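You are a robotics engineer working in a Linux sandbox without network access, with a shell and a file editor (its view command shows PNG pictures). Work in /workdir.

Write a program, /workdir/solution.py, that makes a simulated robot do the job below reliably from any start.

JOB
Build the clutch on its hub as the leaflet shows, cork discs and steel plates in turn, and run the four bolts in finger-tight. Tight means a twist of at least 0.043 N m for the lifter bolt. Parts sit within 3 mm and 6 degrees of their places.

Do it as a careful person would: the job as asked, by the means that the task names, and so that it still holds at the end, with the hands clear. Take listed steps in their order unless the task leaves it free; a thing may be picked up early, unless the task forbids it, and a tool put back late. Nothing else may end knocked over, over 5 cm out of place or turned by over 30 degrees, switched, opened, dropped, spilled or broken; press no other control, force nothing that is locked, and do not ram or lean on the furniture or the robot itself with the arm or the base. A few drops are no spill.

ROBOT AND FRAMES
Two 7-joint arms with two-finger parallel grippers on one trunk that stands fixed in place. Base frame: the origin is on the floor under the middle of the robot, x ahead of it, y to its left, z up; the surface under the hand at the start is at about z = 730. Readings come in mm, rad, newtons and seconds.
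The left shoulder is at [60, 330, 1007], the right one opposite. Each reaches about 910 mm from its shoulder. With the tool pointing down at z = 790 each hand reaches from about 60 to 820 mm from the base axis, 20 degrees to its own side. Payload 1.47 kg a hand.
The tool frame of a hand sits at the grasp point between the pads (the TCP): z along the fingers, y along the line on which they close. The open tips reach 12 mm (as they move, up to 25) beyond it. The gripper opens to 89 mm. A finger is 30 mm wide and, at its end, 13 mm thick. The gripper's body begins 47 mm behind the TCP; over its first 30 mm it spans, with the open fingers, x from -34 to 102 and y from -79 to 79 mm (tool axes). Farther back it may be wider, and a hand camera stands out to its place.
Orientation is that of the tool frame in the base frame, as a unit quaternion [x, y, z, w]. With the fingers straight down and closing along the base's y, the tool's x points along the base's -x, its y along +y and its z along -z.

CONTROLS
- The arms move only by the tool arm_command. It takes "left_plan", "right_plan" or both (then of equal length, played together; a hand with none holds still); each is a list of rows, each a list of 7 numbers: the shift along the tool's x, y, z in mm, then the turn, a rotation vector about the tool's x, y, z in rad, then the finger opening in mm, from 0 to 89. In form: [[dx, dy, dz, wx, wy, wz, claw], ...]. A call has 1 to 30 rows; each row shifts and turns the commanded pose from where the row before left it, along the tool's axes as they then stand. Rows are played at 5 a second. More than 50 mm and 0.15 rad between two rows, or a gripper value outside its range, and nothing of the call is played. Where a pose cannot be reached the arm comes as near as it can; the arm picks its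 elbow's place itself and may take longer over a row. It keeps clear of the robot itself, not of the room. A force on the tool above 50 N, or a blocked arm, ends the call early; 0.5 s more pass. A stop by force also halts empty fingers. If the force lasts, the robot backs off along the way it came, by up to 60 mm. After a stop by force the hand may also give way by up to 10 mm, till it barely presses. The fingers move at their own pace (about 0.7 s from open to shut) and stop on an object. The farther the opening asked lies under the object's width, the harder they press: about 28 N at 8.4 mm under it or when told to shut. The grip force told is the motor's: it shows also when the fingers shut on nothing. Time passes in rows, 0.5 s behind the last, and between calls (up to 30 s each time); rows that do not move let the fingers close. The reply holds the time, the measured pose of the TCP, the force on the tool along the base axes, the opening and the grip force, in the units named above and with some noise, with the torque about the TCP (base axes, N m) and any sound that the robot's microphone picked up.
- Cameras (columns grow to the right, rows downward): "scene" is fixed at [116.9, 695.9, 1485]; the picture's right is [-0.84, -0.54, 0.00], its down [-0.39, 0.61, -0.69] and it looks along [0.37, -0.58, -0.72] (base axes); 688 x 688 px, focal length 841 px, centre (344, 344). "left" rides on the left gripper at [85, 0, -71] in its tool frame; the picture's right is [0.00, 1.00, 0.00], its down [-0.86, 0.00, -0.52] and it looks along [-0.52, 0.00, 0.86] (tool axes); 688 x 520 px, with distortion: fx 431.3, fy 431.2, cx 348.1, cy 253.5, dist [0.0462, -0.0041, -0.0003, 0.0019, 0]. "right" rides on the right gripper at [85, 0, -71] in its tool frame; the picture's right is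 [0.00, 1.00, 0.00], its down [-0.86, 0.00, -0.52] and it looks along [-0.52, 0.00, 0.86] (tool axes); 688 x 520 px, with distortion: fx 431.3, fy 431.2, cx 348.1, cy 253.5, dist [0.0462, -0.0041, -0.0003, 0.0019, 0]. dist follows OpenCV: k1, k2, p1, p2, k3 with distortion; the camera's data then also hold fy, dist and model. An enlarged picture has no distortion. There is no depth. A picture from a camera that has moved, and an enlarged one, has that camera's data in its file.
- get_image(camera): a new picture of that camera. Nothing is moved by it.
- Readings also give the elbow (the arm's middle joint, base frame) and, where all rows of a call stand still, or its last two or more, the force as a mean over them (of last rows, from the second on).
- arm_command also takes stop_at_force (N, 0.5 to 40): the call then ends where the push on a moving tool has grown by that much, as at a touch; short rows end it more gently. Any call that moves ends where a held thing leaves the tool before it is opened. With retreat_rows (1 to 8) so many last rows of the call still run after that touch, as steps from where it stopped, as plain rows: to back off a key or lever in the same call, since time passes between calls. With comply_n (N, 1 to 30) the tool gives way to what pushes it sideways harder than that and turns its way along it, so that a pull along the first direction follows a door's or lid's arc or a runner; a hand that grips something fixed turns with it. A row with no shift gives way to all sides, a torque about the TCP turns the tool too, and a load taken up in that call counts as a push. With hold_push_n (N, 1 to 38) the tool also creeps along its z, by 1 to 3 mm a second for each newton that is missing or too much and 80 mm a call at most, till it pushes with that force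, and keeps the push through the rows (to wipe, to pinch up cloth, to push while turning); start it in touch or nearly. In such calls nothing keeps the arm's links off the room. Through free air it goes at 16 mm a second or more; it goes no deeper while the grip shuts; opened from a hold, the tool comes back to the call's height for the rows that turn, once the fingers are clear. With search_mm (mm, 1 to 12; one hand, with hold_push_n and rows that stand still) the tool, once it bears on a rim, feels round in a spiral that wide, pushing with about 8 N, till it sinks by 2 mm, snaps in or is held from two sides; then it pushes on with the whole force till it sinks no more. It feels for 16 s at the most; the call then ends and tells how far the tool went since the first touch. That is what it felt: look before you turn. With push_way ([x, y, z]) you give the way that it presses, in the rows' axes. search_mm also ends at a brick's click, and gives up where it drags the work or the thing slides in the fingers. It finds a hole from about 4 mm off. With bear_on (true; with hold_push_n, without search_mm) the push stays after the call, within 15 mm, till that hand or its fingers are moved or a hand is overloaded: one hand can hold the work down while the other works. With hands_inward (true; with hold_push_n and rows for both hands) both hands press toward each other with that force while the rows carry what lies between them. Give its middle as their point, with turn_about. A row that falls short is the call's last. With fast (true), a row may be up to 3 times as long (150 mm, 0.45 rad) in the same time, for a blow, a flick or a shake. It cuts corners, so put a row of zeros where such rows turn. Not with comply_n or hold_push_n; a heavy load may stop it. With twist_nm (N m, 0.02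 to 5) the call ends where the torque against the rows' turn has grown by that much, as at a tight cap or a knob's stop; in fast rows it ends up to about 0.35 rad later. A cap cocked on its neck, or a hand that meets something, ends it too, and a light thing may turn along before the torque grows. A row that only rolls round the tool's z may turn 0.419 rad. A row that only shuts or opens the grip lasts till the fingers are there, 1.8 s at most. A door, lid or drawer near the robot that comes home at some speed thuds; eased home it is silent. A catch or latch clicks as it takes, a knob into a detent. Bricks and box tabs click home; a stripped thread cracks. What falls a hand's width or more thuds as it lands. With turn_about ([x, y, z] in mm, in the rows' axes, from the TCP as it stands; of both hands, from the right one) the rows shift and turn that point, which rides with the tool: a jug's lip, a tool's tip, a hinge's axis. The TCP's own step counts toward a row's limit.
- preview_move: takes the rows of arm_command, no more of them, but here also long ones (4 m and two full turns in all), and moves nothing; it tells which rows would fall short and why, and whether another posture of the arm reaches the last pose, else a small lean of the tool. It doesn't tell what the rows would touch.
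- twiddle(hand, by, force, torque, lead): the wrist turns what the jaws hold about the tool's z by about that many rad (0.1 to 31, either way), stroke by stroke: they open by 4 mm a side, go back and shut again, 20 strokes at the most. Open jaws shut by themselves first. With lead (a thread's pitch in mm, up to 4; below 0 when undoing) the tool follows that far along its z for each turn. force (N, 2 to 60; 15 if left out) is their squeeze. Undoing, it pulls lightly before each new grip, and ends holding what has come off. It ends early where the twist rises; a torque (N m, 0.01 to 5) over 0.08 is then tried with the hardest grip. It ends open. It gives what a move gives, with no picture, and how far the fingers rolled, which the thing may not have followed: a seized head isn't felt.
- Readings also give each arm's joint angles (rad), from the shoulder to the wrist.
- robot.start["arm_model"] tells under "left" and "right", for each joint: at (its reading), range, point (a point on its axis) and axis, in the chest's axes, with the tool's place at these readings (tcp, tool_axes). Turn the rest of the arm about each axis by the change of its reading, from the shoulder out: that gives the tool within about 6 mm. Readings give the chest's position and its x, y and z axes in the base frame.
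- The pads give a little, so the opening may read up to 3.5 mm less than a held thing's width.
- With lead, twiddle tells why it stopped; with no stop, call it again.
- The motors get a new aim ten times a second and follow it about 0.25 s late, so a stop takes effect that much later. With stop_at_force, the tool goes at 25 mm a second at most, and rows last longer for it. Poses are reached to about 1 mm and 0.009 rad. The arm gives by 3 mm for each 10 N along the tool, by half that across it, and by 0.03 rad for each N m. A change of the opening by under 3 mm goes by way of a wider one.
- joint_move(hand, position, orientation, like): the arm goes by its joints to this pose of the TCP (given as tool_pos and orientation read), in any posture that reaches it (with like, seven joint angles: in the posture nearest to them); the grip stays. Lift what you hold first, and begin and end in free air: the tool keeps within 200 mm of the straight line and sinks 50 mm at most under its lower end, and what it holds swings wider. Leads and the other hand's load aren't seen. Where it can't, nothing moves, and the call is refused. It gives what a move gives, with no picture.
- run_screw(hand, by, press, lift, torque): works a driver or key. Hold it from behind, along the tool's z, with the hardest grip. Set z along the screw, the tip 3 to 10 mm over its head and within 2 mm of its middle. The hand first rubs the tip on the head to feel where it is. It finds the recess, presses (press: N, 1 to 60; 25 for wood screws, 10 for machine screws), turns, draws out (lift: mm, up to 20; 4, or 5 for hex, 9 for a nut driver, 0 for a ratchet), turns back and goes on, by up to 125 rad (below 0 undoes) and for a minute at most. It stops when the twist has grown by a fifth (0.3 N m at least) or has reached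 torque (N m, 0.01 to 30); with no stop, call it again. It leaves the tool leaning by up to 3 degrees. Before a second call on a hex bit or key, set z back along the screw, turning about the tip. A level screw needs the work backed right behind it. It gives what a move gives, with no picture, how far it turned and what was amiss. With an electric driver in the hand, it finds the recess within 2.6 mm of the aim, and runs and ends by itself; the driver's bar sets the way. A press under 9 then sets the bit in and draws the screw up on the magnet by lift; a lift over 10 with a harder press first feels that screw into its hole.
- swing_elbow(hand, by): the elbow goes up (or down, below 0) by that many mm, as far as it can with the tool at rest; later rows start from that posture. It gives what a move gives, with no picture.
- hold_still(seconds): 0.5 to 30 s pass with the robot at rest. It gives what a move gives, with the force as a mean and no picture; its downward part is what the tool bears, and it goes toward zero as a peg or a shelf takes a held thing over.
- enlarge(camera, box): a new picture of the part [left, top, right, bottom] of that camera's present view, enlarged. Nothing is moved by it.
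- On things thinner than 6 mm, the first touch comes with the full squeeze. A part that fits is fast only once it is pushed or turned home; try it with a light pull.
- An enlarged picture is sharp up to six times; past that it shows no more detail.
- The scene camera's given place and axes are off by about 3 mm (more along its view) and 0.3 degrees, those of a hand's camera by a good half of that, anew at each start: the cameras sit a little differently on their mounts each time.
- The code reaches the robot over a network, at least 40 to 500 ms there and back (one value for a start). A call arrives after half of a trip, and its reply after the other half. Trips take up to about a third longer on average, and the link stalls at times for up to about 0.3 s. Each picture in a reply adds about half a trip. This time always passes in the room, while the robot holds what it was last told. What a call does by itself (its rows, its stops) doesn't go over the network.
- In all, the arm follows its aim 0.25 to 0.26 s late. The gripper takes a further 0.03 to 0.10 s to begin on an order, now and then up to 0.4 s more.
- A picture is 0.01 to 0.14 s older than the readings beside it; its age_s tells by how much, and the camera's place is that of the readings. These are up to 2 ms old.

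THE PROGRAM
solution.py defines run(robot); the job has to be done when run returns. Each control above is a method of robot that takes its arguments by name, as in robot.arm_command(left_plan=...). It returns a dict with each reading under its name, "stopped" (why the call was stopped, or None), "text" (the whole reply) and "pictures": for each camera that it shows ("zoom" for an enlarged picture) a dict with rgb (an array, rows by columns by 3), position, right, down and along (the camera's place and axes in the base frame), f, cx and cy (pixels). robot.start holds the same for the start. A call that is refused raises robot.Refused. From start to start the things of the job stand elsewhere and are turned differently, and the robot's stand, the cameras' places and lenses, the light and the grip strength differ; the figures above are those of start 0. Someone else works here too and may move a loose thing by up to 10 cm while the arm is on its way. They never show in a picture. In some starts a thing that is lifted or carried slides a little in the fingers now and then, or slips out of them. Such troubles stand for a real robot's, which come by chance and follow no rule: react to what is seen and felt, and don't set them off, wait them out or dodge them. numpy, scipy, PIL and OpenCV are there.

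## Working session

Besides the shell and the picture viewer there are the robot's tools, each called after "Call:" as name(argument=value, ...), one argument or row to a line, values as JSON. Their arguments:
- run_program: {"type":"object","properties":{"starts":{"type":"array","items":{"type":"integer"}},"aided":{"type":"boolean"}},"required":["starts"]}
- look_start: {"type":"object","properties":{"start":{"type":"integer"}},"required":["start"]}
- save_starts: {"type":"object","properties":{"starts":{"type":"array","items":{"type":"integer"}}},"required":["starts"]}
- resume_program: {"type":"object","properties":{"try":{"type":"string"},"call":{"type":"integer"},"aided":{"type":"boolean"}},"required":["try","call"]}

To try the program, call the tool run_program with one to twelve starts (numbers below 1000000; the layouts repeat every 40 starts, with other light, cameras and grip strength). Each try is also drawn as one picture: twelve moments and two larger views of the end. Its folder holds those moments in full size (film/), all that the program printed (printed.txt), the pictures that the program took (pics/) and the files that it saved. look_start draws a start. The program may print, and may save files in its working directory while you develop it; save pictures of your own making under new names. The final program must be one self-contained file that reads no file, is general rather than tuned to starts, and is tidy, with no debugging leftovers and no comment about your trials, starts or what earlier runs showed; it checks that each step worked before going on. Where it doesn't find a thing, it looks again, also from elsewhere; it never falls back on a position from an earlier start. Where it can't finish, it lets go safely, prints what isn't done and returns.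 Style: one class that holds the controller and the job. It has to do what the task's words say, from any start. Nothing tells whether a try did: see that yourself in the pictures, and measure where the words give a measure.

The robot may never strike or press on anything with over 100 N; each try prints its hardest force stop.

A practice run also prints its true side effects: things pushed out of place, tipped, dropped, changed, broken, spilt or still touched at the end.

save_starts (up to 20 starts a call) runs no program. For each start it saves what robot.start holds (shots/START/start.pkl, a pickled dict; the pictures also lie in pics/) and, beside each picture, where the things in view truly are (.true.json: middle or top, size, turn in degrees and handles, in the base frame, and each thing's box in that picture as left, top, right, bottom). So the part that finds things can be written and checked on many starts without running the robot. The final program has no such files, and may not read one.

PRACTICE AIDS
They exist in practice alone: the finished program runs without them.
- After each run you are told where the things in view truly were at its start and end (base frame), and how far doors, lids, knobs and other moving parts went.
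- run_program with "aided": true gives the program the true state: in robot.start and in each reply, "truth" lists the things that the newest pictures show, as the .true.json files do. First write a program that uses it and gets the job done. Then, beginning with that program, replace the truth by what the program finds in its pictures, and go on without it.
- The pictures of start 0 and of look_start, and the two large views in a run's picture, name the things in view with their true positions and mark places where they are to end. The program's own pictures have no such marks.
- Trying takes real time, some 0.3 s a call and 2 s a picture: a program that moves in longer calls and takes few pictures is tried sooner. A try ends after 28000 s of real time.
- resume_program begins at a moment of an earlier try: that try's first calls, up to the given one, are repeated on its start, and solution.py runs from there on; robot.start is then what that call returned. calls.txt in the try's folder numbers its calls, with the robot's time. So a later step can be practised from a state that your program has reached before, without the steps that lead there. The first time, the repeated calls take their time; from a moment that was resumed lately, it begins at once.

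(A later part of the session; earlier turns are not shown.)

```bash
cd /workdir && cat src/p_handle.py src/e_room.py
```

```text
    # ------------------------------------------------------------ picking up

    def tries_at(self, pose):
        """How often the tool has been set to work at about this pose."""
        changes = (change_between(pose, tried) for tried in self.tried if norm(pose[0] - tried[0]) < 15)
        return sum(norm(change[3:]) < 0.5 for change in changes)

    def grip_choices(self, hand, thing):
        """The grips that this hand can take on a thing with their costs, best first."""
        obstacles, choices = self.surroundings(thing), []
        for grip in grips_on(thing):
            pose = compose(thing.pose, grip.local)
            room = self.room(pose, obstacles, grip.opening, grip.width)
            strain = self.strain(hand, pose, obstacles) if room > -0.3 else None
            if strain is not None:
                choices.append((grip.cost + strain + 1.2 * max(0, 4 - room) + 4 * self.tries_at(pose), grip, pose, room))
        for cost, grip, pose, room in sorted(choices, key=itemgetter(0)):
            above = [(pose[0] + HOVER * grip.way + z * UP, pose[1]) for z in (0, 25, 60, 100)]
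            if all(self.room(stop, obstacles, grip.opening) > min(room, 2) - 0.5
                   and self.strain(hand, stop, obstacles) is not None for stop in above):
                log('grip', hand, thing.kind, 'cost %.1f room %.1f' % (cost, room), 'at', to_world(thing.pose, grip.point), 'below', grip.below, 'width', grip.width, 'z', pose[1][:, 2], 'of', len(choices))  #D
                yield cost, grip

    def close_in(self, hand, thing, grip):
        """Brings the open fingers round a thing; tells whether they are where they should be."""
        for _ in range(3):
            before, goal = self.push(hand), compose(thing.pose, grip.local)
            free = self.slide(hand, (goal[0] + grip.floored * UP, goal[1]), 3, stop_at_force=8)
            if grip.floored or not free:
                self.press(hand, 3, -grip.way)
            bears = self.push(hand) - before > 1.7
            if not self.see_again(hand, thing, spread(1, 1, 1, 1)):
                return False
            miss = to_world(self.tool(hand), to_local(grip.local, grip.point)) - to_world(thing.pose, grip.point)
            depth, aside = grip.below - miss @ grip.way, abs(miss @ goal[1][:, 1])
            log('  close in', miss, 'depth %.1f of %.1f aside %.1f' % (depth, grip.below, aside), 'push %.1f' % (self.push(hand) - before))  #D
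            if aside < 2.5 and depth > grip.least and (bears or grip.floored or depth < grip.below + 1.4):
                return True
            if bears and aside < 2.5:
                return False
            self.shift(hand, 4 * grip.way)
        return False

    def push(self, hand):
        return self.state[hand + "_force"][2]

    def holds(self, hand):
        load = self.load[hand]
        return load is not None and self.opening(hand) > load.width - 2.2

    def see_load(self, hand, doubt, also=()):
        """Measures where the held thing sits in the hand; gives the picture, or None if it is not seen."""
        load = self.load[hand]
        guess = Record(kind=load.kind, pose=compose(self.tool(hand), load.held))
        view = self.look(hand, np.vstack([skin(guess), *also]), 3)
        found = fit(view, load.kind, guess.pose, doubt)
        log('  load sc %.2f' % found.score, 'slid', change_between(load.held, compose(inverse(view.tool), found.pose)) * [1, 1, 1, 57, 57, 57], 'opening', self.opening(hand), self.state[hand + '_finger_force'])  #D
        if found.score < 0.4:
            return None
        load.held = compose(inverse(view.tool), found.pose)
        return view

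    def lift_off(self, hand):
        """Raises the held thing, first drawing it out from under the hub's flange."""
        points = to_local(self.hub.pose, self.load_points(hand, self.aim[hand]))
        under = (norm(points[:, :2]) < FLANGE + 4) & (points[:, 2] < FLANGE_TOP)
        if under.any():
            self.shift(hand, UP * np.clip(FLANGE_TOP - 7 - points[under, 2].max(), 1, 12), 3)
            way = unit(points.mean(0) * [1, 1, 0]) @ self.hub.pose[1].T
            self.shift(hand, way * (FLANGE + 7 - norm(points[:, :2]).min()), 4, stop_at_force=10)
        self.shift(hand, 26 * UP, 5)

    def pick_up(self, hand, thing, grip):
        """One go at picking a thing up; tells whether it is in the hand."""
        self.make_way_for(hand)
        self.set_claw(hand, grip.opening)
        pose = compose(thing.pose, grip.local)
        self.tried.append(pose)
        if not self.travel(hand, (pose[0] + HOVER * grip.way, pose[1])):
            return False
        if self.see_again(hand, thing, thing.doubt + spread(1, 1, 1, 1)) and self.close_in(hand, thing, grip):
            held = compose(inverse(self.tool(hand)), thing.pose)
            if thing.kind == "spring" and held[1][2, 2] > 0:
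                held = compose(held, (SHAPES["spring"].height * UP, about_y(180)))
            self.set_claw(hand, grip.claw, 2)
            log('  shut', self.opening(hand), self.state[hand + '_finger_force'], self.state[hand + '_force'])  #D
            self.load[hand] = Record(kind=thing.kind, held=held, width=grip.width)
            if self.holds(hand):
                self.lift_off(hand)
            if self.holds(hand) and self.see_load(hand, spread(1.5, 1.5, 3, 3)):
                self.load[hand].width = self.opening(hand)
                self.loose = without(self.loose, thing)
                return True
            self.let_go(hand, grip.opening)
        self.shift(hand, 20 * grip.way)
        return False

    def let_go(self, hand, opening):
        self.load[hand] = None
        self.set_claw(hand, opening, 2)

    # ---------------------------------------------------------------- fitting

    def tool_for(self, hand, place, height):
        """The tool's pose that holds the load over its place on the hub, at a height."""
        goal = compose(self.hub.pose, (np.r_[place[0][:2], height], place[1]))
        return compose(goal, inverse(self.load[hand].held))

    def turns_for(self, hand, place, mouth):
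        """The ways to turn the load over its place, best first, each with the height it can go down to."""
        load, obstacles, choices = self.load[hand], self.obstacles(hand), []
        heights = np.arange(mouth + 6, max(place[0][2], mouth - 12), -0.5)
        for angle in range(0, 360, SHAPES[load.kind].period if load.kind not in SLIM else 15):
            turned = (place[0], place[1] @ about_z(angle))
            strains = [self.strain(hand, self.tool_for(hand, turned, mouth + rise), obstacles) for rise in (0, 50)]
            if None in strains:
                continue
            clear = bisect(heights, False, key=lambda z: self.room(self.tool_for(hand, turned, z), obstacles,
                                                                   load.width + RELEASE, load.width) < 0.8)
            if clear:
                depth = heights[clear - 1]
                away = abs(self.posture(hand, self.tool_for(hand, turned, mouth)) - self.joints(hand)).max()
                choices.append((max(strains) + 0.4 * away + 0.25 * depth + max(0, depth - mouth + 6), turned, depth))
        log('turns', [(round(float(c[0]), 1), round(float(c[2]), 1)) for c in sorted(choices, key=itemgetter(0))[:4]])  #D
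        return [choice[1:] for choice in sorted(choices, key=itemgetter(0))]

    def hub_in(self, view, part):
        """The hub's pose as this view shows it, from whatever lies nearest to the part's place."""
        if part.kind in RINGS:
            return fit(view, "hub", self.hub.pose, spread(1.2, 0.8, 0.3, 0.3), [part, *self.built])
        if part.kind in ("gold", "spring"):
            return fit(view, "posts", self.hub.pose, spread(1.2, 0.5, 0.05, 0.3))
        mark = next(thing for thing in self.built if thing.kind == ("gold" if part.kind == "star" else "star"))
        covers = [thing for thing in (part, *self.built) if thing.kind == part.kind]
        found = fit(view, mark.kind, mark.pose, spread(1.2, 0.5, 0.5, 0.5), covers)
        return Record(pose=(self.hub.pose[0] + found.pose[0] - mark.pose[0], self.hub.pose[1]), score=found.score)

    def line_up(self, hand, place, height, tolerance, tries=6):
        """Brings the load over its place until the picture shows it within the tolerance."""
        load, goal = self.load[hand], (np.r_[place[0][:2], height], place[1])
        posts = to_world(self.hub.pose, [(*post, POST_TOP) for post in POSTS])
        offsets = [np.zeros(3)]
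        for attempt in range(tries):
            pose = self.tool_for(hand, place, height)
            self.slide(hand, (pose[0] + np.mean(offsets[-3:], 0), pose[1]), 3, stop_at_force=6)
            view = self.holds(hand) and self.see_load(hand, spread(0.7, 0.7, 1.5, 1.5), [posts - 7, posts + 7])
            if not view:
                return False
            part = Record(kind=load.kind, pose=compose(view.tool, load.held))
            hub = self.hub_in(view, part)
            miss = change_between(compose(hub.pose, goal), part.pose)
            log('  miss', miss * [1, 1, 1, 57, 57, 57], 'hub', to_world(hub.pose, goal[0]) - to_world(self.hub.pose, goal[0]), 'sc %.2f' % hub.score, 'F', self.state[hand + '_force'])  #D
            if norm(miss[:2]) < tolerance * (1 + 0.15 * attempt) and norm(miss[3:]) < 0.04:
                return True
            asked = to_world(self.aim[hand], load.held[0]) - to_world(self.hub.pose, goal[0])
            offsets.append((asked - miss[:3]) * [1, 1, 0])
        return norm(miss[:2]) < 2.5 * tolerance

    def sink(self, hand, way_down, enough):
        """Lowers the load onto the posts; tells whether it went down far enough."""
        start = self.tool(hand)[0][2]
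        if not self.shift(hand, -way_down * UP, 1.2, stop_at_force=3.5) and start - self.tool(hand)[0][2] < enough:
            self.press(hand, 5, rows=2, search_mm=2.5)
        log('  sank %.1f of %.1f' % (start - self.tool(hand)[0][2], way_down), self.state[hand + '_force'])  #D
        return start - self.tool(hand)[0][2] >= enough

    def put_on(self, hand, place):
        """Brings the load to where it can be let go; gives its place as it is turned, or None."""
        kind = self.load[hand].kind
        mouth = DRUM_TOP if kind in RINGS else POST_TOP
        over = {"cork": 0.7, "steel": 0.7, "bolt": 5}.get(kind, 2)
        for turned, depth in self.turns_for(hand, place, mouth)[:4]:
            height = max(depth, mouth + over)
            if self.travel(hand, self.tool_for(hand, turned, height + 14)):
                break
        else:
            return None
        for _ in range(3):
            if not self.line_up(hand, turned, height, 0.9 if kind in RINGS else 0.7):
                return None
            if kind in RINGS or self.sink(hand, height - depth, height - max(depth + 1, mouth - 2.5)):
                return turned
            self.shift(hand, 6 * UP, 3)
        return None

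    # ------------------------------------------------------------------ bolts

    def height_of(self, thing):
        return to_local(self.hub.pose, thing.pose[0])[2]

    def see_bolt(self, hand, bolt):
        """Measures a bolt in its post; gives the way from the finger tips to their place on its head, or None."""
        view = self.look(hand, to_world(self.hub.pose, [(*post, POST_TOP + 6) for post in POSTS]), 12)
        hub = self.hub_in(view, bolt)
        seat = to_local(self.hub.pose, bolt.pose[0])
        found = fit(view, "bolt", (to_world(hub.pose, seat), bolt.pose[1]), spread(0.5, 2, 3, 3), any_twist=True)
        seat[2] = to_local(hub.pose, found.pose[0])[2]
        log('  bolt', desc(found), to_local(hub.pose, found.pose[0]), 'hub sc %.2f' % hub.score)  #D
        if min(found.score, hub.score) < 0.4:
            return None
        bolt.pose, bolt.seen = (to_world(self.hub.pose, seat), found.pose[1]), True
        return to_world(hub.pose, seat + 16.3 * UP) - to_world(view.tool, tip_reach(10) * UP)

    def strokes(self, hand, offset, rolls):
        """Moves by an offset and turns a bolt by strokes of so many rows; tells whether they met a twist."""
        start = (self.aim[hand][0] + offset, self.aim[hand][1])
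        rows = [(0, 4), *[(ROLL, 4)] * rolls, (0, 4), (0, 15), *[(-ROLL, 15)] * rolls, (0, 15)]
        rows = [[0, 0, 0, 0, 0, np.radians(roll), claw] for roll, claw in rows] * (29 // len(rows))
        if self.play(hand, [[*offset @ start[1], 0, 0, 0, 15]] + rows, twist_nm=FINGER_TIGHT):
            return False
        met = "torque" in self.state["stopped"]
        self.set_claw(hand, 15)
        self.slide(hand, start)
        return met

    def run_in(self, hand, bolt):
        """Turns a bolt with the fingers until it is down on its post and tight; tells whether it is.

        Beside other bolts the fingers only have room while they close along a side of the square of posts.
        """
        crowded = any(other.kind == "bolt" and 10 < norm(other.pose[0] - bolt.pose[0]) < 36 for other in self.built)
        rolls = 2 if crowded else 5
        self.set_claw(hand, 15)
        obstacles, over = self.obstacles(hand), bolt.pose[0] + (tip_reach(10) + 26) * UP
        poses = [(over, self.hub.pose[1] @ hand_axes(side + ROLL, 0)) for side in range(0, 360, 90)]
        poses = [pose for pose in poses if (self.hub.pose[0] - over) @ pose[1][:, 0] > 0
                 and self.strain(hand, pose, obstacles) is not None]
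        poses.sort(key=lambda pose: self.strain(hand, pose, obstacles))
        if not any(self.travel(hand, pose) for pose in poses):
            return False
        met = tight = False
        for _ in range(36):
            before = heading(bolt.pose[1][:, 0])
            miss = self.see_bolt(hand, bolt)
            if miss is None:
                break
            log('HEIGHT %.1f' % self.height_of(bolt), 'hex %.1f' % wrap(heading(bolt.pose[1][:, 0]), 60), miss, self.state['t'])  #D
            tight = (met and abs(wrap(heading(bolt.pose[1][:, 0]) - before, 60)) < 4
                     and self.height_of(bolt) < BOLT_SEAT + 1.8)
            if tight:
                break
            if norm(miss) > 2.6:
                self.shift(hand, miss * 0.85, 2, stop_at_force=6)
            met = norm(miss) <= 2.6 and self.strokes(hand, 0.4 * miss - rolls * 0.12 * UP, rolls)
        self.shift(hand, 25 * UP)
        return tight


# ------------------------------------------------------------ room and grips
# Obstacles are rows of x, y, z and a radius.

def surface(model):
    """Points spread over a shape, a few mm apart."""
    points = [model.edges[:, :3]]
    for x, y, inner, outer, bottom, top in model.tubes:
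        for radius in np.linspace(inner, outer, int((outer - inner) / 6) + 2):
            levels = int((top - bottom) / 6) + 2 if radius in (inner, outer) else 2
            ring = circle(radius, max(6, int(radius * 1.8)), (x, y))[0]
            points += [ring + z * UP for z in np.linspace(bottom, top, levels)]
    points = np.vstack(points)
    return points[np.unique(np.rint(points / [2, 2, 1]), axis=0, return_index=True)[1]]


SURFACES = {kind: surface(model) for kind, model in SHAPES.items()}
BASE_PLATE = np.mgrid[-56:57:4, -66:67:4, -3:-2].reshape(3, -1).T


def skin(thing):
    return to_world(thing.pose, SURFACES[thing.kind])


def middle(thing):
    return to_world(thing.pose, UP * SHAPES[thing.kind].height / 2)


def balls(points, radius):
    return np.c_[points, np.full(len(points), radius)]


def box_gaps(boxes, points, radii):
    """For each box, how far the nearest ball is from it; below zero if one is inside."""
    if not len(points):
        return np.full(len(boxes), 99.0)
    outside = np.maximum(boxes[:, None, 0] - points, points - boxes[:, None, 1])
    return (norm(np.maximum(outside, 0)) + np.minimum(outside.max(2), 0) - radii).min(1)


def ball_gap(first, second):
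    if not len(first) or not len(second):
        return 99.0
    return (cdist(first[:, :3], second[:, :3]) - first[:, 3:] - second[:, 3]).min()


def arm_balls(points):
    """Balls that fill an arm from the elbow to the wrist."""
    return balls(np.vstack([np.linspace(points[3], points[4], 7), np.linspace(points[4], points[6], 3)[1:]]), 55)


def hand_axes(yaw, lean):
    """Tool axes; a positive lean raises the camera, and at yaw 180 the camera is ahead."""
    return about_z(yaw) @ about_y(lean) @ FINGERS_DOWN


def make_grip(thing, frame, yaw, lean, point, below, width, cost, across=None, play=7.0, squeeze=None, least=None):
    """A grip on a point, with the fingers reaching so far below it along the frame's z.

    The point lies so far across the pads from their middle; left out, it lies over their lowest corner.
    """
    axes, slant = frame @ hand_axes(yaw, lean), np.radians(abs(lean))
    if across is None:
        across = np.sign(lean) * min(below / (2 * np.sin(slant) + 1e-9) - 16, 0)
        back = (below - (16 - abs(across)) * np.sin(slant)) / np.cos(slant)
    else:
        back = below * np.cos(slant)
    pose = (point - axes @ [across, 0, tip_reach(width) - back], axes)
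    return Record(local=compose(inverse(thing.pose), pose), way=frame[:, 2], width=width, cost=cost,
                  opening=width + play, claw=0.0 if squeeze is None else width - squeeze,
                  point=to_local(thing.pose, point), below=below, least=below - 1.2 if least is None else least,
                  floored=False)


def lies_flat(thing):
    return degrees_between(thing.pose[1][:, 2], UP) < 1.6 and thing.pose[0][2] < RIB_TOP - 3


def rim_grips(thing):
    """Pinches across the rim of a disc or plate with the corners of the fingers."""
    rims = {"cork": [(0, 40.1, 57, 0), (15, 40.1, 51, 1)], "steel": [(15, 40.1, 51.1, 0), (0, 37.3, 51.1, 2)]}
    half, flat = SHAPES[thing.kind].height / 2, lies_flat(thing)
    for first, inner, outer, cost in rims[thing.kind]:
        for angle in range(first, 360, 30):
            point = to_world(thing.pose, spoke(float(angle)) * (inner + outer) / 2 + half * UP)
            free = min(point[2] - half - level for level in (TABLE - 9, *LEVELS) if point[2] - half > level - 1.5)
            for side, lean, beyond in product((-90, 90), (45, 30), (0,) if flat else (2.2, 0.4)):
                penalty = (lean < 45) * (0.5 if beyond > 1 else 3) + (beyond < 1) * 4 + np.clip(3.5 - free, 0, 3.5)
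                grip = make_grip(thing, thing.pose[1], angle + side, lean, point, half + beyond, outer - inner,
                                 cost + penalty, squeeze=6, least=half + (0.7 if beyond > 1 else -0.9))
                grip.floored = flat
                yield grip


def plate_grips(thing):
    """Pinches across the raised rim of the pressure plate."""
    for angle, side, (rank, lean) in product(range(0, 360, 15), (-90, 90), enumerate((30, 45))):
        point = to_world(thing.pose, spoke(float(angle)) * 41 + 9.5 * UP)
        yield make_grip(thing, thing.pose[1], angle + side, lean, point, 4.0, 23.7, rank, least=1.5)


def star_grips(thing):
    """Grips over two sides of the star plate, or over two opposite lobes."""
    point = to_world(thing.pose, 2.5 * UP)
    for yaw in range(0, 360, 90):
        yield make_grip(thing, thing.pose[1], yaw, 0, point, 2.0, 46.4, 0, play=8)
        yield make_grip(thing, thing.pose[1], yaw + 45, 0, point, 2.0, 59.6, 1, play=8)
        yield make_grip(thing, thing.pose[1], yaw + 45, 30, point, 2.5, 59.6, 2, play=8)


def standing_grips(thing):
    """Grips on the upper end of a spring that stands, or on the flats of a bolt's head."""
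    spring = thing.kind == "spring"
    frame, point = (np.eye(3), middle(thing) + 5 * UP) if spring else (thing.pose[1], to_world(thing.pose, 18.5 * UP))
    below, width = (7, 16) if spring else (3.5, 10.5)
    for yaw in range(0, 360, 15):
        askew = 0 if spring else abs(wrap(yaw - 30, 60)) / 15
        for lean, cost in ((30, 0), (15, 1), (42, 2), (0, 3)) if spring else ((15, 0), (0, 1), (30, 1), (42, 3)):
            yield make_grip(thing, frame, yaw, lean, point, below, width, cost + askew, play=9)
        for lean, across in ((0, -10), (0, 10), (-10, -10), (10, 10)):
            yield make_grip(thing, frame, yaw, lean, point, min(below, 4.5), width, 4 + askew, across, play=9)


def lying_grips(thing):
    """Grips from behind on a spring or bolt that lies, such that it can be stood on end."""
    axis = thing.pose[1][:, 2]
    if thing.kind == "spring":
        ends, width = [(middle(thing) + 4 * way, way) for way in (axis, -axis)], 16
    else:
        ends, width = [(to_world(thing.pose, 13.6 * UP), axis)], 14
    for (point, way), (lean, cost) in product(ends, ((60, 0), (52, 1), (45, 2.5), (-28, 4), (35, 5))):
        yield make_grip(thing, np.eye(3), heading(way) + 180 * (lean < 0), lean, point, 5, width, cost, play=9, least=3)


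def stands(thing):
    return abs(thing.pose[1][2, 2]) > 0.8


def is_upside_down(thing):
    return thing.kind == "bolt" and thing.pose[1][2, 2] < -0.8


def grips_on(thing):
    if is_upside_down(thing):
        return []
    makers = {"cork": rim_grips, "steel": rim_grips, "gold": plate_grips, "star": star_grips}
    return list(makers.get(thing.kind, standing_grips if stands(thing) else lying_grips)(thing))


def clear_run(thing, way, obstacles):
    """How far a thing has to be pushed one way till it stands free, or None if it meets something first."""
    points, centre = skin(thing), middle(thing)
    radius = norm((points - centre)[:, :2]).max()
    above = obstacles[obstacles[:, 2] + obstacles[:, 3] > points[:, 2].min() + 3.5]
    beside = above[above[:, 2] - above[:, 3] < points[:, 2].max() - 3]
    for length in np.arange(4.0, 80, 4):
        free, passing = ((norm(group[:, :2] - (centre + length * way)[:2]) - group[:, 3]).min(initial=99.0)
                         for group in (above, beside))
        if passing < min(radius, 8) - 2:
            return None
        if length > 12 and free > radius + 3:
            return length
    return None


def shoves_for(thing, obstacles, hub):
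    """Pushes with the side of one slanting finger of the open hand, or of both fingers shut."""
    points, centre = skin(thing), middle(thing)
    on_base = (abs(to_local(hub.pose, centre)[:2]) < BASE_SIZE).all()
    height = (BASE_TOP if on_base else points[:, 2].min() + 1) + (14 if is_upside_down(thing) else 1.5)
    for angle in range(0, 360, 10):
        way = spoke(float(angle))
        length = clear_run(thing, way, obstacles)
        if length is None:
            continue
        drops = on_base and (abs(to_local(hub.pose, centre + length * way)[:2]) > BASE_SIZE - 3).any()
        behind = centre - way * (((centre - points) @ way).max() + 20.5)
        for side, flip, bite, (rank, slope) in product((-90, 90), (-1, 1), (8, 6, 4, 2), enumerate((90, 60, 45, 38, 32, 27))):
            ahead, slant, opening = spoke(angle + side + 0.0), np.radians(slope), WIDE_OPEN * (slope < 50)
            along = ahead * np.cos(slant) - UP * np.sin(slant)
            axes = np.c_[flip * way, np.cross(along, flip * way), along]
            tip = np.r_[(behind + bite * ahead)[:2], height + 9.5 * np.cos(slant) + 1.2 * (slope < 35)]
            start = (tip - axes @ [0, -np.sign(axes[2, 1]) * opening / 2, tip_reach(opening)], axes)
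            cost = length / 25 + 0.3 * rank + 0.1 * (7 - bite) ** 2 + 3 * max(0, -way[0]) + 1.5 * drops
            yield Record(start=start, way=way, length=length + 5, opening=opening, cost=cost)
```

Call:
run_program(
  starts=[0,9,22],
)

```text
start 0: the program ran to its end; ended at 1470 s after 933 calls; force stops 0; side effects: none; picture: runs/055_start0/film.png
truly, at the start (base frame, mm): cork clutch disc middle [474.0, 383.0, 744.0], turned 106.0 degrees; steel clutch plate middle [481.0, -411.0, 741.0], turned -176.0 degrees; cork clutch disc middle [396.0, 196.0, 744.0], turned 178.0 degrees; steel clutch plate middle [370.0, -107.0, 738.0], turned -40.0 degrees; cork clutch disc middle [597.0, 355.0, 741.0], turned -44.0 degrees; steel clutch plate middle [563.0, -309.0, 741.0], turned -100.0 degrees; cork clutch disc middle [503.0, 240.0, 744.0], turned -172.0 degrees; gold pressure plate middle [418.0, -262.0, 749.0], turned 74.0 degrees; blue coil spring middle [515.0, -84.0, 741.0], turned -16.0 degrees; blue coil spring middle [641.0, -110.0, 747.0], turned 123.0 degrees; blue coil spring middle [672.0, 117.0, 741.0], turned -106.0 degrees; blue coil spring middle [618.0, 57.0, 747.0], turned -165.0 degrees; star plate middle [493.0, 38.0, 743.0], turned 93.0 degrees; lifter bolt middle [718.0, -96.0, 741.0], turned 109.0 degrees; lifter bolt middle [332.0, 49.0, 741.0], turned 38.0 degrees; lifter bolt middle [709.0, -281.0, 741.0], turned 83.0 degrees
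truly, at the end (base frame, mm): cork clutch disc middle [430.0, -25.0, 775.0], turned -1.0 degrees; steel clutch plate middle [429.0, -25.0, 778.0], turned -60.0 degrees; cork clutch disc middle [430.0, -24.0, 766.0], turned 149.0 degrees; steel clutch plate middle [430.0, -25.0, 769.0], turned -60.0 degrees; cork clutch disc middle [429.0, -25.0, 780.0], turned -90.0 degrees; steel clutch plate middle [430.0, -25.0, 773.0], turned -90.0 degrees; cork clutch disc middle [430.0, -25.0, 771.0], turned -150.0 degrees; gold pressure plate middle [430.0, -24.0, 788.0], turned 90.0 degrees; blue coil spring middle [446.0, -10.0, 795.0], turned -20.0 degrees; blue coil spring middle [414.0, -10.0, 795.0], turned 106.0 degrees; blue coil spring middle [444.0, -40.0, 795.0], turned -135.0 degrees; blue coil spring middle [415.0, -40.0, 795.0], turned 169.0 degrees; star plate middle [430.0, -26.0, 810.0], turned -90.0 degrees; lifter bolt middle [415.0, -40.0, 809.0], turned -102.0 degrees; lifter bolt middle [445.0, -40.0, 809.0], turned -100.0 degrees; lifter bolt middle [415.0, -10.0, 809.0], turned -168.0 degrees
The clutch is built and its four bolts are finger-tight.

start 9: the program ran to its end; ended at 644 s after 410 calls; force stops 0; side effects: none; picture: runs/055_start9/film.png
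truly, at the start (base frame, mm): cork clutch disc middle [434.0, 156.0, 744.0], turned -90.0 degrees; steel clutch plate middle [393.0, -123.0, 740.0], turned 73.0 degrees; cork clutch disc middle [526.0, -100.0, 744.0], turned -179.0 degrees; steel clutch plate middle [456.0, -203.0, 744.0], turned 63.0 degrees; cork clutch disc middle [514.0, 403.0, 735.0], turned -53.0 degrees; steel clutch plate middle [585.0, -410.0, 741.0], turned -120.0 degrees; cork clutch disc middle [436.0, 302.0, 744.0], turned -134.0 degrees; gold pressure plate middle [413.0, -247.0, 751.0], turned 48.0 degrees; blue coil spring middle [507.0, 14.0, 738.0], turned -90.0 degrees; blue coil spring middle [447.0, 11.0, 749.0], turned 99.0 degrees; blue coil spring middle [408.0, 14.0, 749.0], turned 105.0 degrees; blue coil spring middle [703.0, 28.0, 741.0], turned -75.0 degrees; star plate middle [553.0, -445.0, 739.0], turned -147.0 degrees; lifter bolt middle [686.0, 244.0, 741.0], turned 126.0 degrees; lifter bolt middle [376.0, -30.0, 749.0], turned -103.0 degrees; lifter bolt middle [336.0, 3.0, 741.0], turned -140.0 degrees
truly, at the end (base frame, mm): cork clutch disc middle [429.0, -24.0, 771.0], turned -121.0 degrees; steel clutch plate middle [429.0, -25.0, 773.0], turned 90.0 degrees; cork clutch disc middle [430.0, -25.0, 766.0], turned -120.0 degrees; steel clutch plate middle [430.0, -24.0, 769.0], turned 149.0 degrees; cork clutch disc middle [514.0, 403.0, 735.0], turned -53.0 degrees; steel clutch plate middle [585.0, -410.0, 741.0], turned -120.0 degrees; cork clutch disc middle [429.0, -25.0, 776.0], turned 151.0 degrees; gold pressure plate middle [598.0, -137.0, 749.0], turned 50.0 degrees; blue coil spring middle [507.0, 14.0, 738.0], turned -90.0 degrees; blue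 coil spring middle [447.0, 11.0, 749.0], turned 99.0 degrees; blue coil spring middle [408.0, 14.0, 749.0], turned 105.0 degrees; blue coil spring middle [703.0, 28.0, 741.0], turned -75.0 degrees; star plate middle [553.0, -446.0, 739.0], turned -147.0 degrees; lifter bolt middle [686.0, 244.0, 741.0], turned 126.0 degrees; lifter bolt middle [376.0, -30.0, 749.0], turned -103.0 degrees; lifter bolt middle [336.0, 3.0, 741.0], turned -140.0 degrees
Not done: these parts are not fitted: steel plate, cork disc, pressure plate, spring, spring, spring, spring, star plate, bolt, bolt, bolt, bolt.

start 22: the program ran to its end; ended at 570 s after 421 calls; force stops 0; side effects: cl friction2 on the floor; picture: runs/055_start22/film.png
truly, at the start (base frame, mm): cork clutch disc middle [348.0, 194.0, 744.0], turned -15.0 degrees; steel clutch plate middle [406.0, -289.0, 744.0], turned -27.0 degrees; cork clutch disc middle [453.0, 127.0, 744.0], turned -13.0 degrees; steel clutch plate middle [411.0, -270.0, 747.0], turned -62.0 degrees; cork clutch disc middle [458.0, 343.0, 739.0], turned -173.0 degrees; steel clutch plate middle [417.0, -294.0, 745.0], turned -12.0 degrees; cork clutch disc middle [681.0, 254.0, 731.0], turned -155.0 degrees; gold pressure plate middle [477.0, -481.0, 744.0], turned 132.0 degrees; blue coil spring middle [622.0, -223.0, 741.0], turned 28.0 degrees; blue coil spring middle [450.0, -104.0, 741.0], turned 109.0 degrees; blue coil spring middle [299.0, -157.0, 741.0], turned 146.0 degrees; blue coil spring middle [646.0, -405.0, 741.0], turned 107.0 degrees; star plate middle [589.0, 25.0, 740.0], turned -56.0 degrees; lifter bolt middle [328.0, 8.0, 741.0], turned -158.0 degrees; lifter bolt middle [448.0, -170.0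, 741.0], turned 51.0 degrees; lifter bolt middle [269.0, -110.0, 741.0], turned -79.0 degrees
truly, at the end (base frame, mm): cork clutch disc middle [148.0, -144.0, 47.0], turned 8.0 degrees; steel clutch plate middle [406.0, -289.0, 744.0], turned -27.0 degrees; cork clutch disc middle [229.0, -196.0, 1.0], turned 28.0 degrees; steel clutch plate middle [411.0, -270.0, 747.0], turned -62.0 degrees; cork clutch disc middle [389.0, -69.0, 791.0], turned 92.0 degrees; steel clutch plate middle [417.0, -294.0, 745.0], turned -12.0 degrees; cork clutch disc middle [345.0, -74.0, 773.0], turned 119.0 degrees; gold pressure plate middle [477.0, -481.0, 744.0], turned 132.0 degrees; blue coil spring middle [622.0, -223.0, 741.0], turned 28.0 degrees; blue coil spring middle [450.0, -104.0, 741.0], turned 109.0 degrees; blue coil spring middle [299.0, -157.0, 741.0], turned 146.0 degrees; blue coil spring middle [646.0, -405.0, 741.0], turned 107.0 degrees; star plate middle [589.0, 25.0, 740.0], turned -56.0 degrees; lifter bolt middle [261.0, 34.0, 736.0], turned -108.0 degrees; lifter bolt middle [448.0, -170.0, 741.0], turned 51.0 degrees; lifter bolt middle [254.0, -121.0, 737.0], turned -55.0 degrees
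Not done: these parts are not fitted: cork disc, steel plate, cork disc, steel plate, cork disc, steel plate, cork disc, pressure plate, spring, spring, spring, spring, star plate, bolt, bolt, bolt, bolt.
```

```bash
cd /workdir && grep -v "hint\|travel " runs/055_start22/log.txt | sed -n '/LOOSE/,$p' | cut -c1-220 | head -150
```

```text
[113/91] LOOSE [ 270.57 -109.25  739.6 ] bolt [ 270.49 -109.36  729.4 ] tilt 0.8 yaw 12.6 sc 0.57
[113/91] LOOSE [ 447.37 -169.79  740.13] bolt [ 447.32 -169.83  729.93] tilt 0.3 yaw 20.9 sc 0.66
[113/91] LOOSE [326.92   8.53 740.08] bolt [326.83   8.59 729.88] tilt 0.6 yaw -7.6 sc 0.67
[113/91] LOOSE [271.1   13.2  741.82] bolt [271.13  13.21 731.62] tilt 0.2 yaw -8.9 sc 0.65
[113/91] LOOSE [453.28 127.07 745.47] cork [453.28 127.07 743.97] tilt 0.2 yaw -12.9 sc 0.80
[113/91] LOOSE [348.81 193.78 745.28] cork [348.81 193.77 743.78] tilt 0.3 yaw -14.6 sc 0.80
[113/91] LOOSE [680.13 255.01 730.96] cork [680.12 255.01 729.46] tilt 0.4 yaw -4.3 sc 0.77
[113/91] LOOSE [458.15 342.52 738.7 ] cork [458.12 342.3  737.22] tilt 8.3 yaw 6.9 sc 0.82
[113/91] LOOSE [ 477.57 -481.22  743.25] gold [ 477.59 -480.34  737.11] tilt 8.1 yaw 41.8 sc 0.67
[113/91] LOOSE [ 449.87 -103.88  739.99] spring [ 450.01 -103.62  729.  ] tilt 1.6 yaw 30.8 sc 0.72
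[113/91] LOOSE [ 295.95 -156.39  739.07] spring [ 294.35 -155.32  728.24] tilt 10.1 yaw -159.9 sc 0.65
[113/91] LOOSE [ 647.78 -407.33  740.53] spring [ 647.77 -407.33  729.53] tilt 0.1 yaw 60.1 sc 0.73
[113/91] LOOSE [ 621.32 -224.9   740.19] spring [ 621.33 -225.01  729.19] tilt 0.6 yaw 105.0 sc 0.58
[113/91] LOOSE [589.14  25.39 738.93] star [589.13  25.4  734.93] tilt 0.1 yaw 34.2 sc 0.74
[113/91] LOOSE [ 411.07 -270.74  745.29] steel [ 411.07 -270.75  744.29] tilt 0.5 yaw -1.7 sc 0.71
[113/91] LOOSE [ 417.09 -294.87  743.88] steel [ 417.08 -294.87  742.88] tilt 0.4 yaw -12.0 sc 0.79
[113/91] LOOSE [ 405.95 -289.6   741.64] steel [ 405.95 -289.59  740.64] tilt 0.3 yaw 3.6 sc 0.75
[113/91] STEP 0 cork 118.9 cpu 43
[115/91] inspect left [453.28 127.07 745.47] 250.0 (90, 75, 62)
[117/93]   again cork [451.8  127.13 742.42] tilt 0.2 yaw -13.1 sc 0.89 moved [-1.47  0.06 -1.55]
[118/94]   again cork [347.33 194.09 742.33] tilt 0.5 yaw -14.8 sc 0.80 moved [-1.47  0.32 -1.45]
[118/94] peaks [[350, 194, 34]]
[119/95] peaks [[342, 192, 28]]
[120/96] peaks []
[120/96] peaks []
[120/96] grip left cork cost 4.2 room 28.8 at [462.77 174.42 743.98] below 3.7 width 16.9 z [ 0.49 -0.11 -0.87] of 169
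[120/96] grip right cork cost 3.5 room 21.9 at [487.28  93.98 743.78] below 3.7 width 16.9 z [ 0.48  0.52 -0.71] of 135
[123/97]   again cork [452.74 127.25 743.4 ] tilt 0.5 yaw -12.9 sc 0.81 moved [0.93 0.12 0.98]
[125/98]   again cork [452.17 128.32 742.07] tilt 0.6 yaw -13.1 sc 0.81 moved [-0.56  1.06 -1.33]
[125/98]   close in [ 0.34 -0.96  1.18] depth 2.5 of 3.7 aside 0.9 push 1.4
[126/98]   shut 15.9 12.3 [-0.8, 0.4, 3.3]
[128/99]   load sc 0.78 slid [-0.51  1.39 -0.59 -1.04  0.55  0.2 ] opening 15.9 12.5
[128/99] turns [(20.5, 51.8), (21.5, 53.3), (22.1, 52.8), (22.3, 52.3)]
[128/99] NO TRAVEL left [428.94 -74.56 833.9 ] [ 0.02 -0.49 -0.87] [ 0.01 -0.87  0.49]
[128/99] NO TRAVEL left [380.03 -25.97 834.7 ] [ 0.49  0.02 -0.87] [0.87 0.01 0.49]
[128/99] NO TRAVEL left [331.44 -74.88 834.2 ] [-0.02  0.49 -0.87] [-0.01  0.87  0.49]
[128/99] NO TRAVEL left [ 380.35 -123.47  833.9 ] [-0.49 -0.02 -0.87] [-0.87 -0.01  0.49]
[131/99] arm_command STOP stopped in row 7 (left hand): touch
[131/99] PARKED cork [469.66  88.05 741.69] tilt 0.1 yaw -13.9 sc 0.00
[135/99] inspect left [469.66  88.05 743.19] 250.0 (90, 75, 62)
[137/101]   again cork [468.97  88.1  742.35] tilt 11.9 yaw -14.2 sc 0.85 moved [-0.68  0.05  0.65]
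[137/101] peaks []
[137/101] peaks []
[137/101] grip left cork cost 0.0 room 8.4 at [435.11  53.89 735.86] below 3.7 width 16.9 z [ 0.52 -0.34 -0.78] of 157
[137/101] grip right cork cost 0.0 room 14.2 at [434.14 121.08 749.95] below 3.7 width 16.9 z [ 0.51  0.64 -0.58] of 147
[142/102]   again cork [469.59  88.43 743.03] tilt 12.3 yaw -14.3 sc 0.81 moved [0.62 0.33 0.68]
[144/103]   again cork [469.08  88.14 743.01] tilt 12.3 yaw -14.3 sc 0.82 moved [-0.52 -0.29 -0.02]
[144/103]   close in [ 0.62 -0.09  0.32] depth 3.4 of 3.7 aside 0.5 push -0.3
[145/103]   shut 16.1 10.9 [0.5, 0.5, 0.5]
[147/104]   load sc 0.82 slid [-0.32  0.97  0.1  -0.34  0.17 -0.2 ] opening 16.1 11.1
[147/104] turns [(22.3, 52.8), (22.5, 52.8), (23.4, 53.3), (23.9, 53.8)]
[149/104] joint_move STOP stopped (right hand): the held thing left the tool
[149/104] NO TRAVEL right [429.04 -68.5  832.84] [ 0.01 -0.7  -0.71] [-0.   -0.71  0.7 ]
[150/104] SOUND thud, thud
[155/104] inspect right [380.19 -74.72 738.  ] 300 (90, 75, 62)
[157/106]   hub hub [379.59 -74.49 739.1 ] tilt 0.1 yaw 0.2 sc 0.82
[158/107]   again spring [ 450.03 -103.91  729.16] tilt 0.3 yaw 30.9 sc 0.72 moved [ 0.02 -0.29  0.16]
[159/108]   again spring [ 297.56 -157.39  728.41] tilt 10.2 yaw -160.5 sc 0.48 moved [ 3.21 -2.07  0.17]
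[160/109]   again bolt [ 266.72 -111.62  730.99] tilt 0.6 yaw 12.7 sc 0.08 moved [-3.77 -2.26  1.6 ]
[160/109] GONE bolt [ 270.49 -109.36  729.4 ] tilt 0.8 yaw 12.6 sc 0.57
[161/110]   again bolt [ 447.56 -170.08  729.69] tilt 0.3 yaw 20.9 sc 0.64 moved [ 0.24 -0.25 -0.25]
[162/111]   again bolt [329.04   0.6  727.78] tilt 1.3 yaw -7.6 sc 0.08 moved [ 2.21 -7.99 -2.09]
[162/111] GONE bolt [326.83   8.59 729.88] tilt 0.6 yaw -7.6 sc 0.67
[163/112]   again bolt [271.34  12.37 729.7 ] tilt 0.5 yaw -9.9 sc 0.69 moved [ 0.2  -0.85 -1.93]
[163/112] peaks []
[163/112] peaks []
[164/113] NEW bolt [299.32  26.36 753.38] tilt 179.4 yaw 176.9 sc 0.70
[165/114] NEW bolt [ 265.47 -120.02  742.26] tilt 99.2 yaw 60.0 sc 0.68
[167/114] inspect left [347.33 194.11 743.83] 250.0 (90, 75, 62)
[169/116]   again cork [347.6  193.33 742.08] tilt 0.5 yaw -14.5 sc 0.89 moved [ 0.26 -0.76 -0.25]
[169/116] peaks [[348, 196, 33]]
[170/117] peaks []
[170/117] peaks []
[170/117] grip left cork cost 4.6 room 22.1 at [394.6  181.18 743.63] below 3.7 width 16.9 z [ 0.18  0.68 -0.71] of 152
[170/117] grip right cork cost 4.0 room 21.3 at [381.63 227.96 743.23] below 3.7 width 16.9 z [-0.51  0.49 -0.71] of 136
[172/117] NO TRAVEL right [386.42 223.67 783.83] [-0.51  0.49 -0.71] [-0.5  0.5  0.7]
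[173/117] inspect left [458.15 342.52 738.7 ] 250.0 (90, 75, 62)
[175/119]   again cork [457.18 343.62 738.04] tilt 8.1 yaw 6.9 sc 0.86 moved [-0.95  1.31  0.82]
[175/119] peaks []
[175/119] peaks []
[175/119] grip left cork cost 1.0 room 26.9 at [501.91 324.99 741.35] below 3.7 width 16.9 z [ 0.18  0.33 -0.93] of 168
[175/119] grip right cork cost 0.0 room 21.3 at [409.03 338.03 741.25] below 3.7 width 16.9 z [-0.1  0.6 -0.8] of 50
[177/119] NO TRAVEL right [410.6  337.19 782.31] [-0.1  0.6 -0.8] [-0.07  0.79  0.6 ]
[178/119] inspect left [680.13 255.01 730.96] 250.0 (90, 75, 62)
[180/121]   again cork [680.88 254.71 730.44] tilt 0.4 yaw -4.5 sc 0.84 moved [ 0.76 -0.3   0.98]
[180/121] peaks []
[180/121] peaks []
[180/121] grip left cork cost 7.0 room 12.6 at [677.07 206.31 731.96] below 1.5 width 16.9 z [ 0.7  -0.06 -0.71] of 61
[180/121] grip right cork cost 7.6 room 12.4 at [632.5  258.53 732.26] below 1.5 width 16.9 z [ 0.05  0.71 -0.71] of 8
[185/122]   again cork [684.27 255.8  730.74] tilt 0.3 yaw -4.5 sc 0.02 moved [3.39 1.09 0.29]
[189/122] inspect left [347.6  193.34 743.58] 250.0 (90, 75, 62)
[191/124]   again cork [347.35 194.5  742.63] tilt 0.4 yaw -14.7 sc 0.89 moved [-0.24  1.17  0.55]
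[191/124] peaks [[346, 198, 32]]
[192/125] peaks []
[192/125] peaks []
[192/125] grip left cork cost 4.6 room 21.9 at [394.33 182.22 743.94] below 3.7 width 16.9 z [-0.18 -0.69 -0.7 ] of 152
[192/125] grip right cork cost 4.0 room 22.0 at [359.64 241.48 743.89] below 3.7 width 16.9 z [ 0.68 -0.18 -0.71] of 136
[194/125] NO TRAVEL right [353.42 243.31 784.48] [ 0.68 -0.18 -0.71] [ 0.69 -0.18  0.7 ]
[195/125] inspect left [457.21 343.83 739.52] 250.0 (90, 75, 62)
[197/127]   again cork [457.67 343.44 737.3 ] tilt 8.1 yaw 6.8 sc 0.86 moved [ 0.49 -0.18 -0.74]
[197/127] peaks []
[197/127] peaks []
[197/127] grip left cork cost 1.4 room 26.1 at [502.39 324.78 740.59] below 3.7 width 16.9 z [ 0.18  0.33 -0.93] of 168
[197/127] grip right cork cost 1.1 room 9.4 at [428.46 382.1  733.92] below 3.7 width 16.9 z [ 0.55  0.32 -0.77] of 50
[199/127] NO TRAVEL right [423.93 383.83 774.74] [ 0.55  0.32 -0.77] [0.58 0.52 0.63]
[200/127] inspect left [680.89 254.71 731.94] 250.0 (90, 75, 62)
[202/129]   again cork [682.51 260.85 729.29] tilt 0.4 yaw -4.5 sc 0.04 moved [ 1.63  6.14 -1.15]
[202/129] GONE cork [680.88 254.71 730.44] tilt 0.4 yaw -4.5 sc 0.77
[202/129] peaks [[672, 194, 77]]
[203/130] NEW cork [670.19 191.28 730.61] tilt 0.5 yaw -10.7 sc 0.87
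[203/130] peaks []
[203/130] peaks []
[204/130] inspect left [680.89 254.71 731.94] 390.0 (90, 75, 62)
[206/132]   again cork [670.   190.52 731.55] tilt 0.3 yaw -10.7 sc 0.85 moved [-0.18 -0.77  0.93]
[206/132] peaks [[536, 188, 28]]
[207/133] peaks []
[207/133] peaks []
[209/134] inspect left [670.01 190.51 733.05] 250.0 (90, 75, 62)
[211/136]   again cork [669.4  190.87 730.81] tilt 0.3 yaw -10.7 sc 0.84 moved [-0.6   0.35 -0.74]
[211/136] peaks []
[211/136] peaks []
[212/137] grip left cork cost 6.6 room 12.9 at [678.45 238.57 732.36] below 1.5 width 16.9 z [ 0.69 -0.13 -0.71] of 58
[212/137] grip right cork cost 6.7 room 12.7 at [621.71 199.91 732.56] below 1.5 width 16.9 z [ 0.13  0.7  -0.71] of 22
[217/138]   again cork [669.82 190.01 730.07] tilt 0.5 yaw -10.9 sc 0.80 moved [ 0.41 -0.86 -0.74]
[220/139]   again cork [669.06 189.9  729.86] tilt 0.3 yaw -11.0 sc 0.82 moved [-0.76 -0.12 -0.21]
[220/139]   close in [-0.06  1.37 -1.2 ] depth 2.7 of 1.5 aside 0.3 push 2.8
[221/139]   shut 16.0 11.9 [0.1, -0.5, 4.3]
[223/140]   load sc 0.78 slid [ 0.21  0.18  0.69 -0.12  0.58 -0.33] opening 16.0 11.4
[223/140] turns [(21.7, 52.3), (22.3, 52.3), (22.6, 52.3), (22.6, 53.3)]
[224/140] joint_move STOP stopped (right hand): the held thing left the tool
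[224/140] SOUND thud
[224/140] NO TRAVEL right [331.18 -80.59 833.2 ] [-0.    0.7  -0.71] [-0.    0.71  0.7 ]
[232/140] inspect right [380.13 -74.7  738.  ] 300 (90, 75, 62)
[234/142]   hub hub [379.84 -75.15 739.23] tilt 0.1 yaw 0.1 sc 0.82
[235/143]   again spring [ 450.5  -104.75  728.85] tilt 0.1 yaw 31.1 sc 0.72 moved [ 0.46 -0.84 -0.31]
[236/144]   again spring [ 295.73 -156.67  729.1 ] tilt 9.9 yaw -160.4 sc 0.51 moved [-1.83  0.72  0.69]
[237/145]   again bolt [ 447.87 -170.87  729.54] tilt 0.4 yaw 20.8 sc 0.61 moved [ 0.31 -0.79 -0.15]
[238/146]   again bolt [271.52  11.94 729.19] tilt 0.5 yaw -11.2 sc 0.72 moved [ 0.18 -0.43 -0.51]
[239/147]   again bolt [301.21  32.76 755.53] tilt 179.4 yaw 177.0 sc 0.31 moved [1.89 6.4  2.15]
[239/147] GONE bolt [299.32  26.36 753.38] tilt 179.4 yaw 176.9 sc 0.70
[240/148]   again bolt [ 265.85 -120.49  742.2 ] tilt 99.0 yaw 60.0 sc 0.61 moved [ 0.38 -0.47 -0.06]
[240/148] peaks [[348, 60, 66]]
[241/149] NEW cork [346.52  60.46 737.34] tilt 7.2 yaw -0.3 sc 0.73
[241/149] peaks []
[241/149] peaks []
[242/150] NEW bolt [252.23  34.8  734.89] tilt 72.0 yaw -54.6 sc 0.58
[244/150] inspect left [346.49  60.27 738.83] 250.0 (90, 75, 62)
[246/152]   again cork [347.35 195.19 743.17] tilt 0.2 yaw -14.7 sc 0.79 moved [-0.01  0.68  0.54]
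[247/153]   again bolt [270.91  12.68 728.28] tilt 0.1 yaw -11.6 sc 0.69 moved [-0.61  0.74 -0.91]
[248/154]   again cork [345.77  61.99 736.87] tilt 7.8 yaw -0.1 sc 0.85 moved [-0.76  1.53 -0.47]
```

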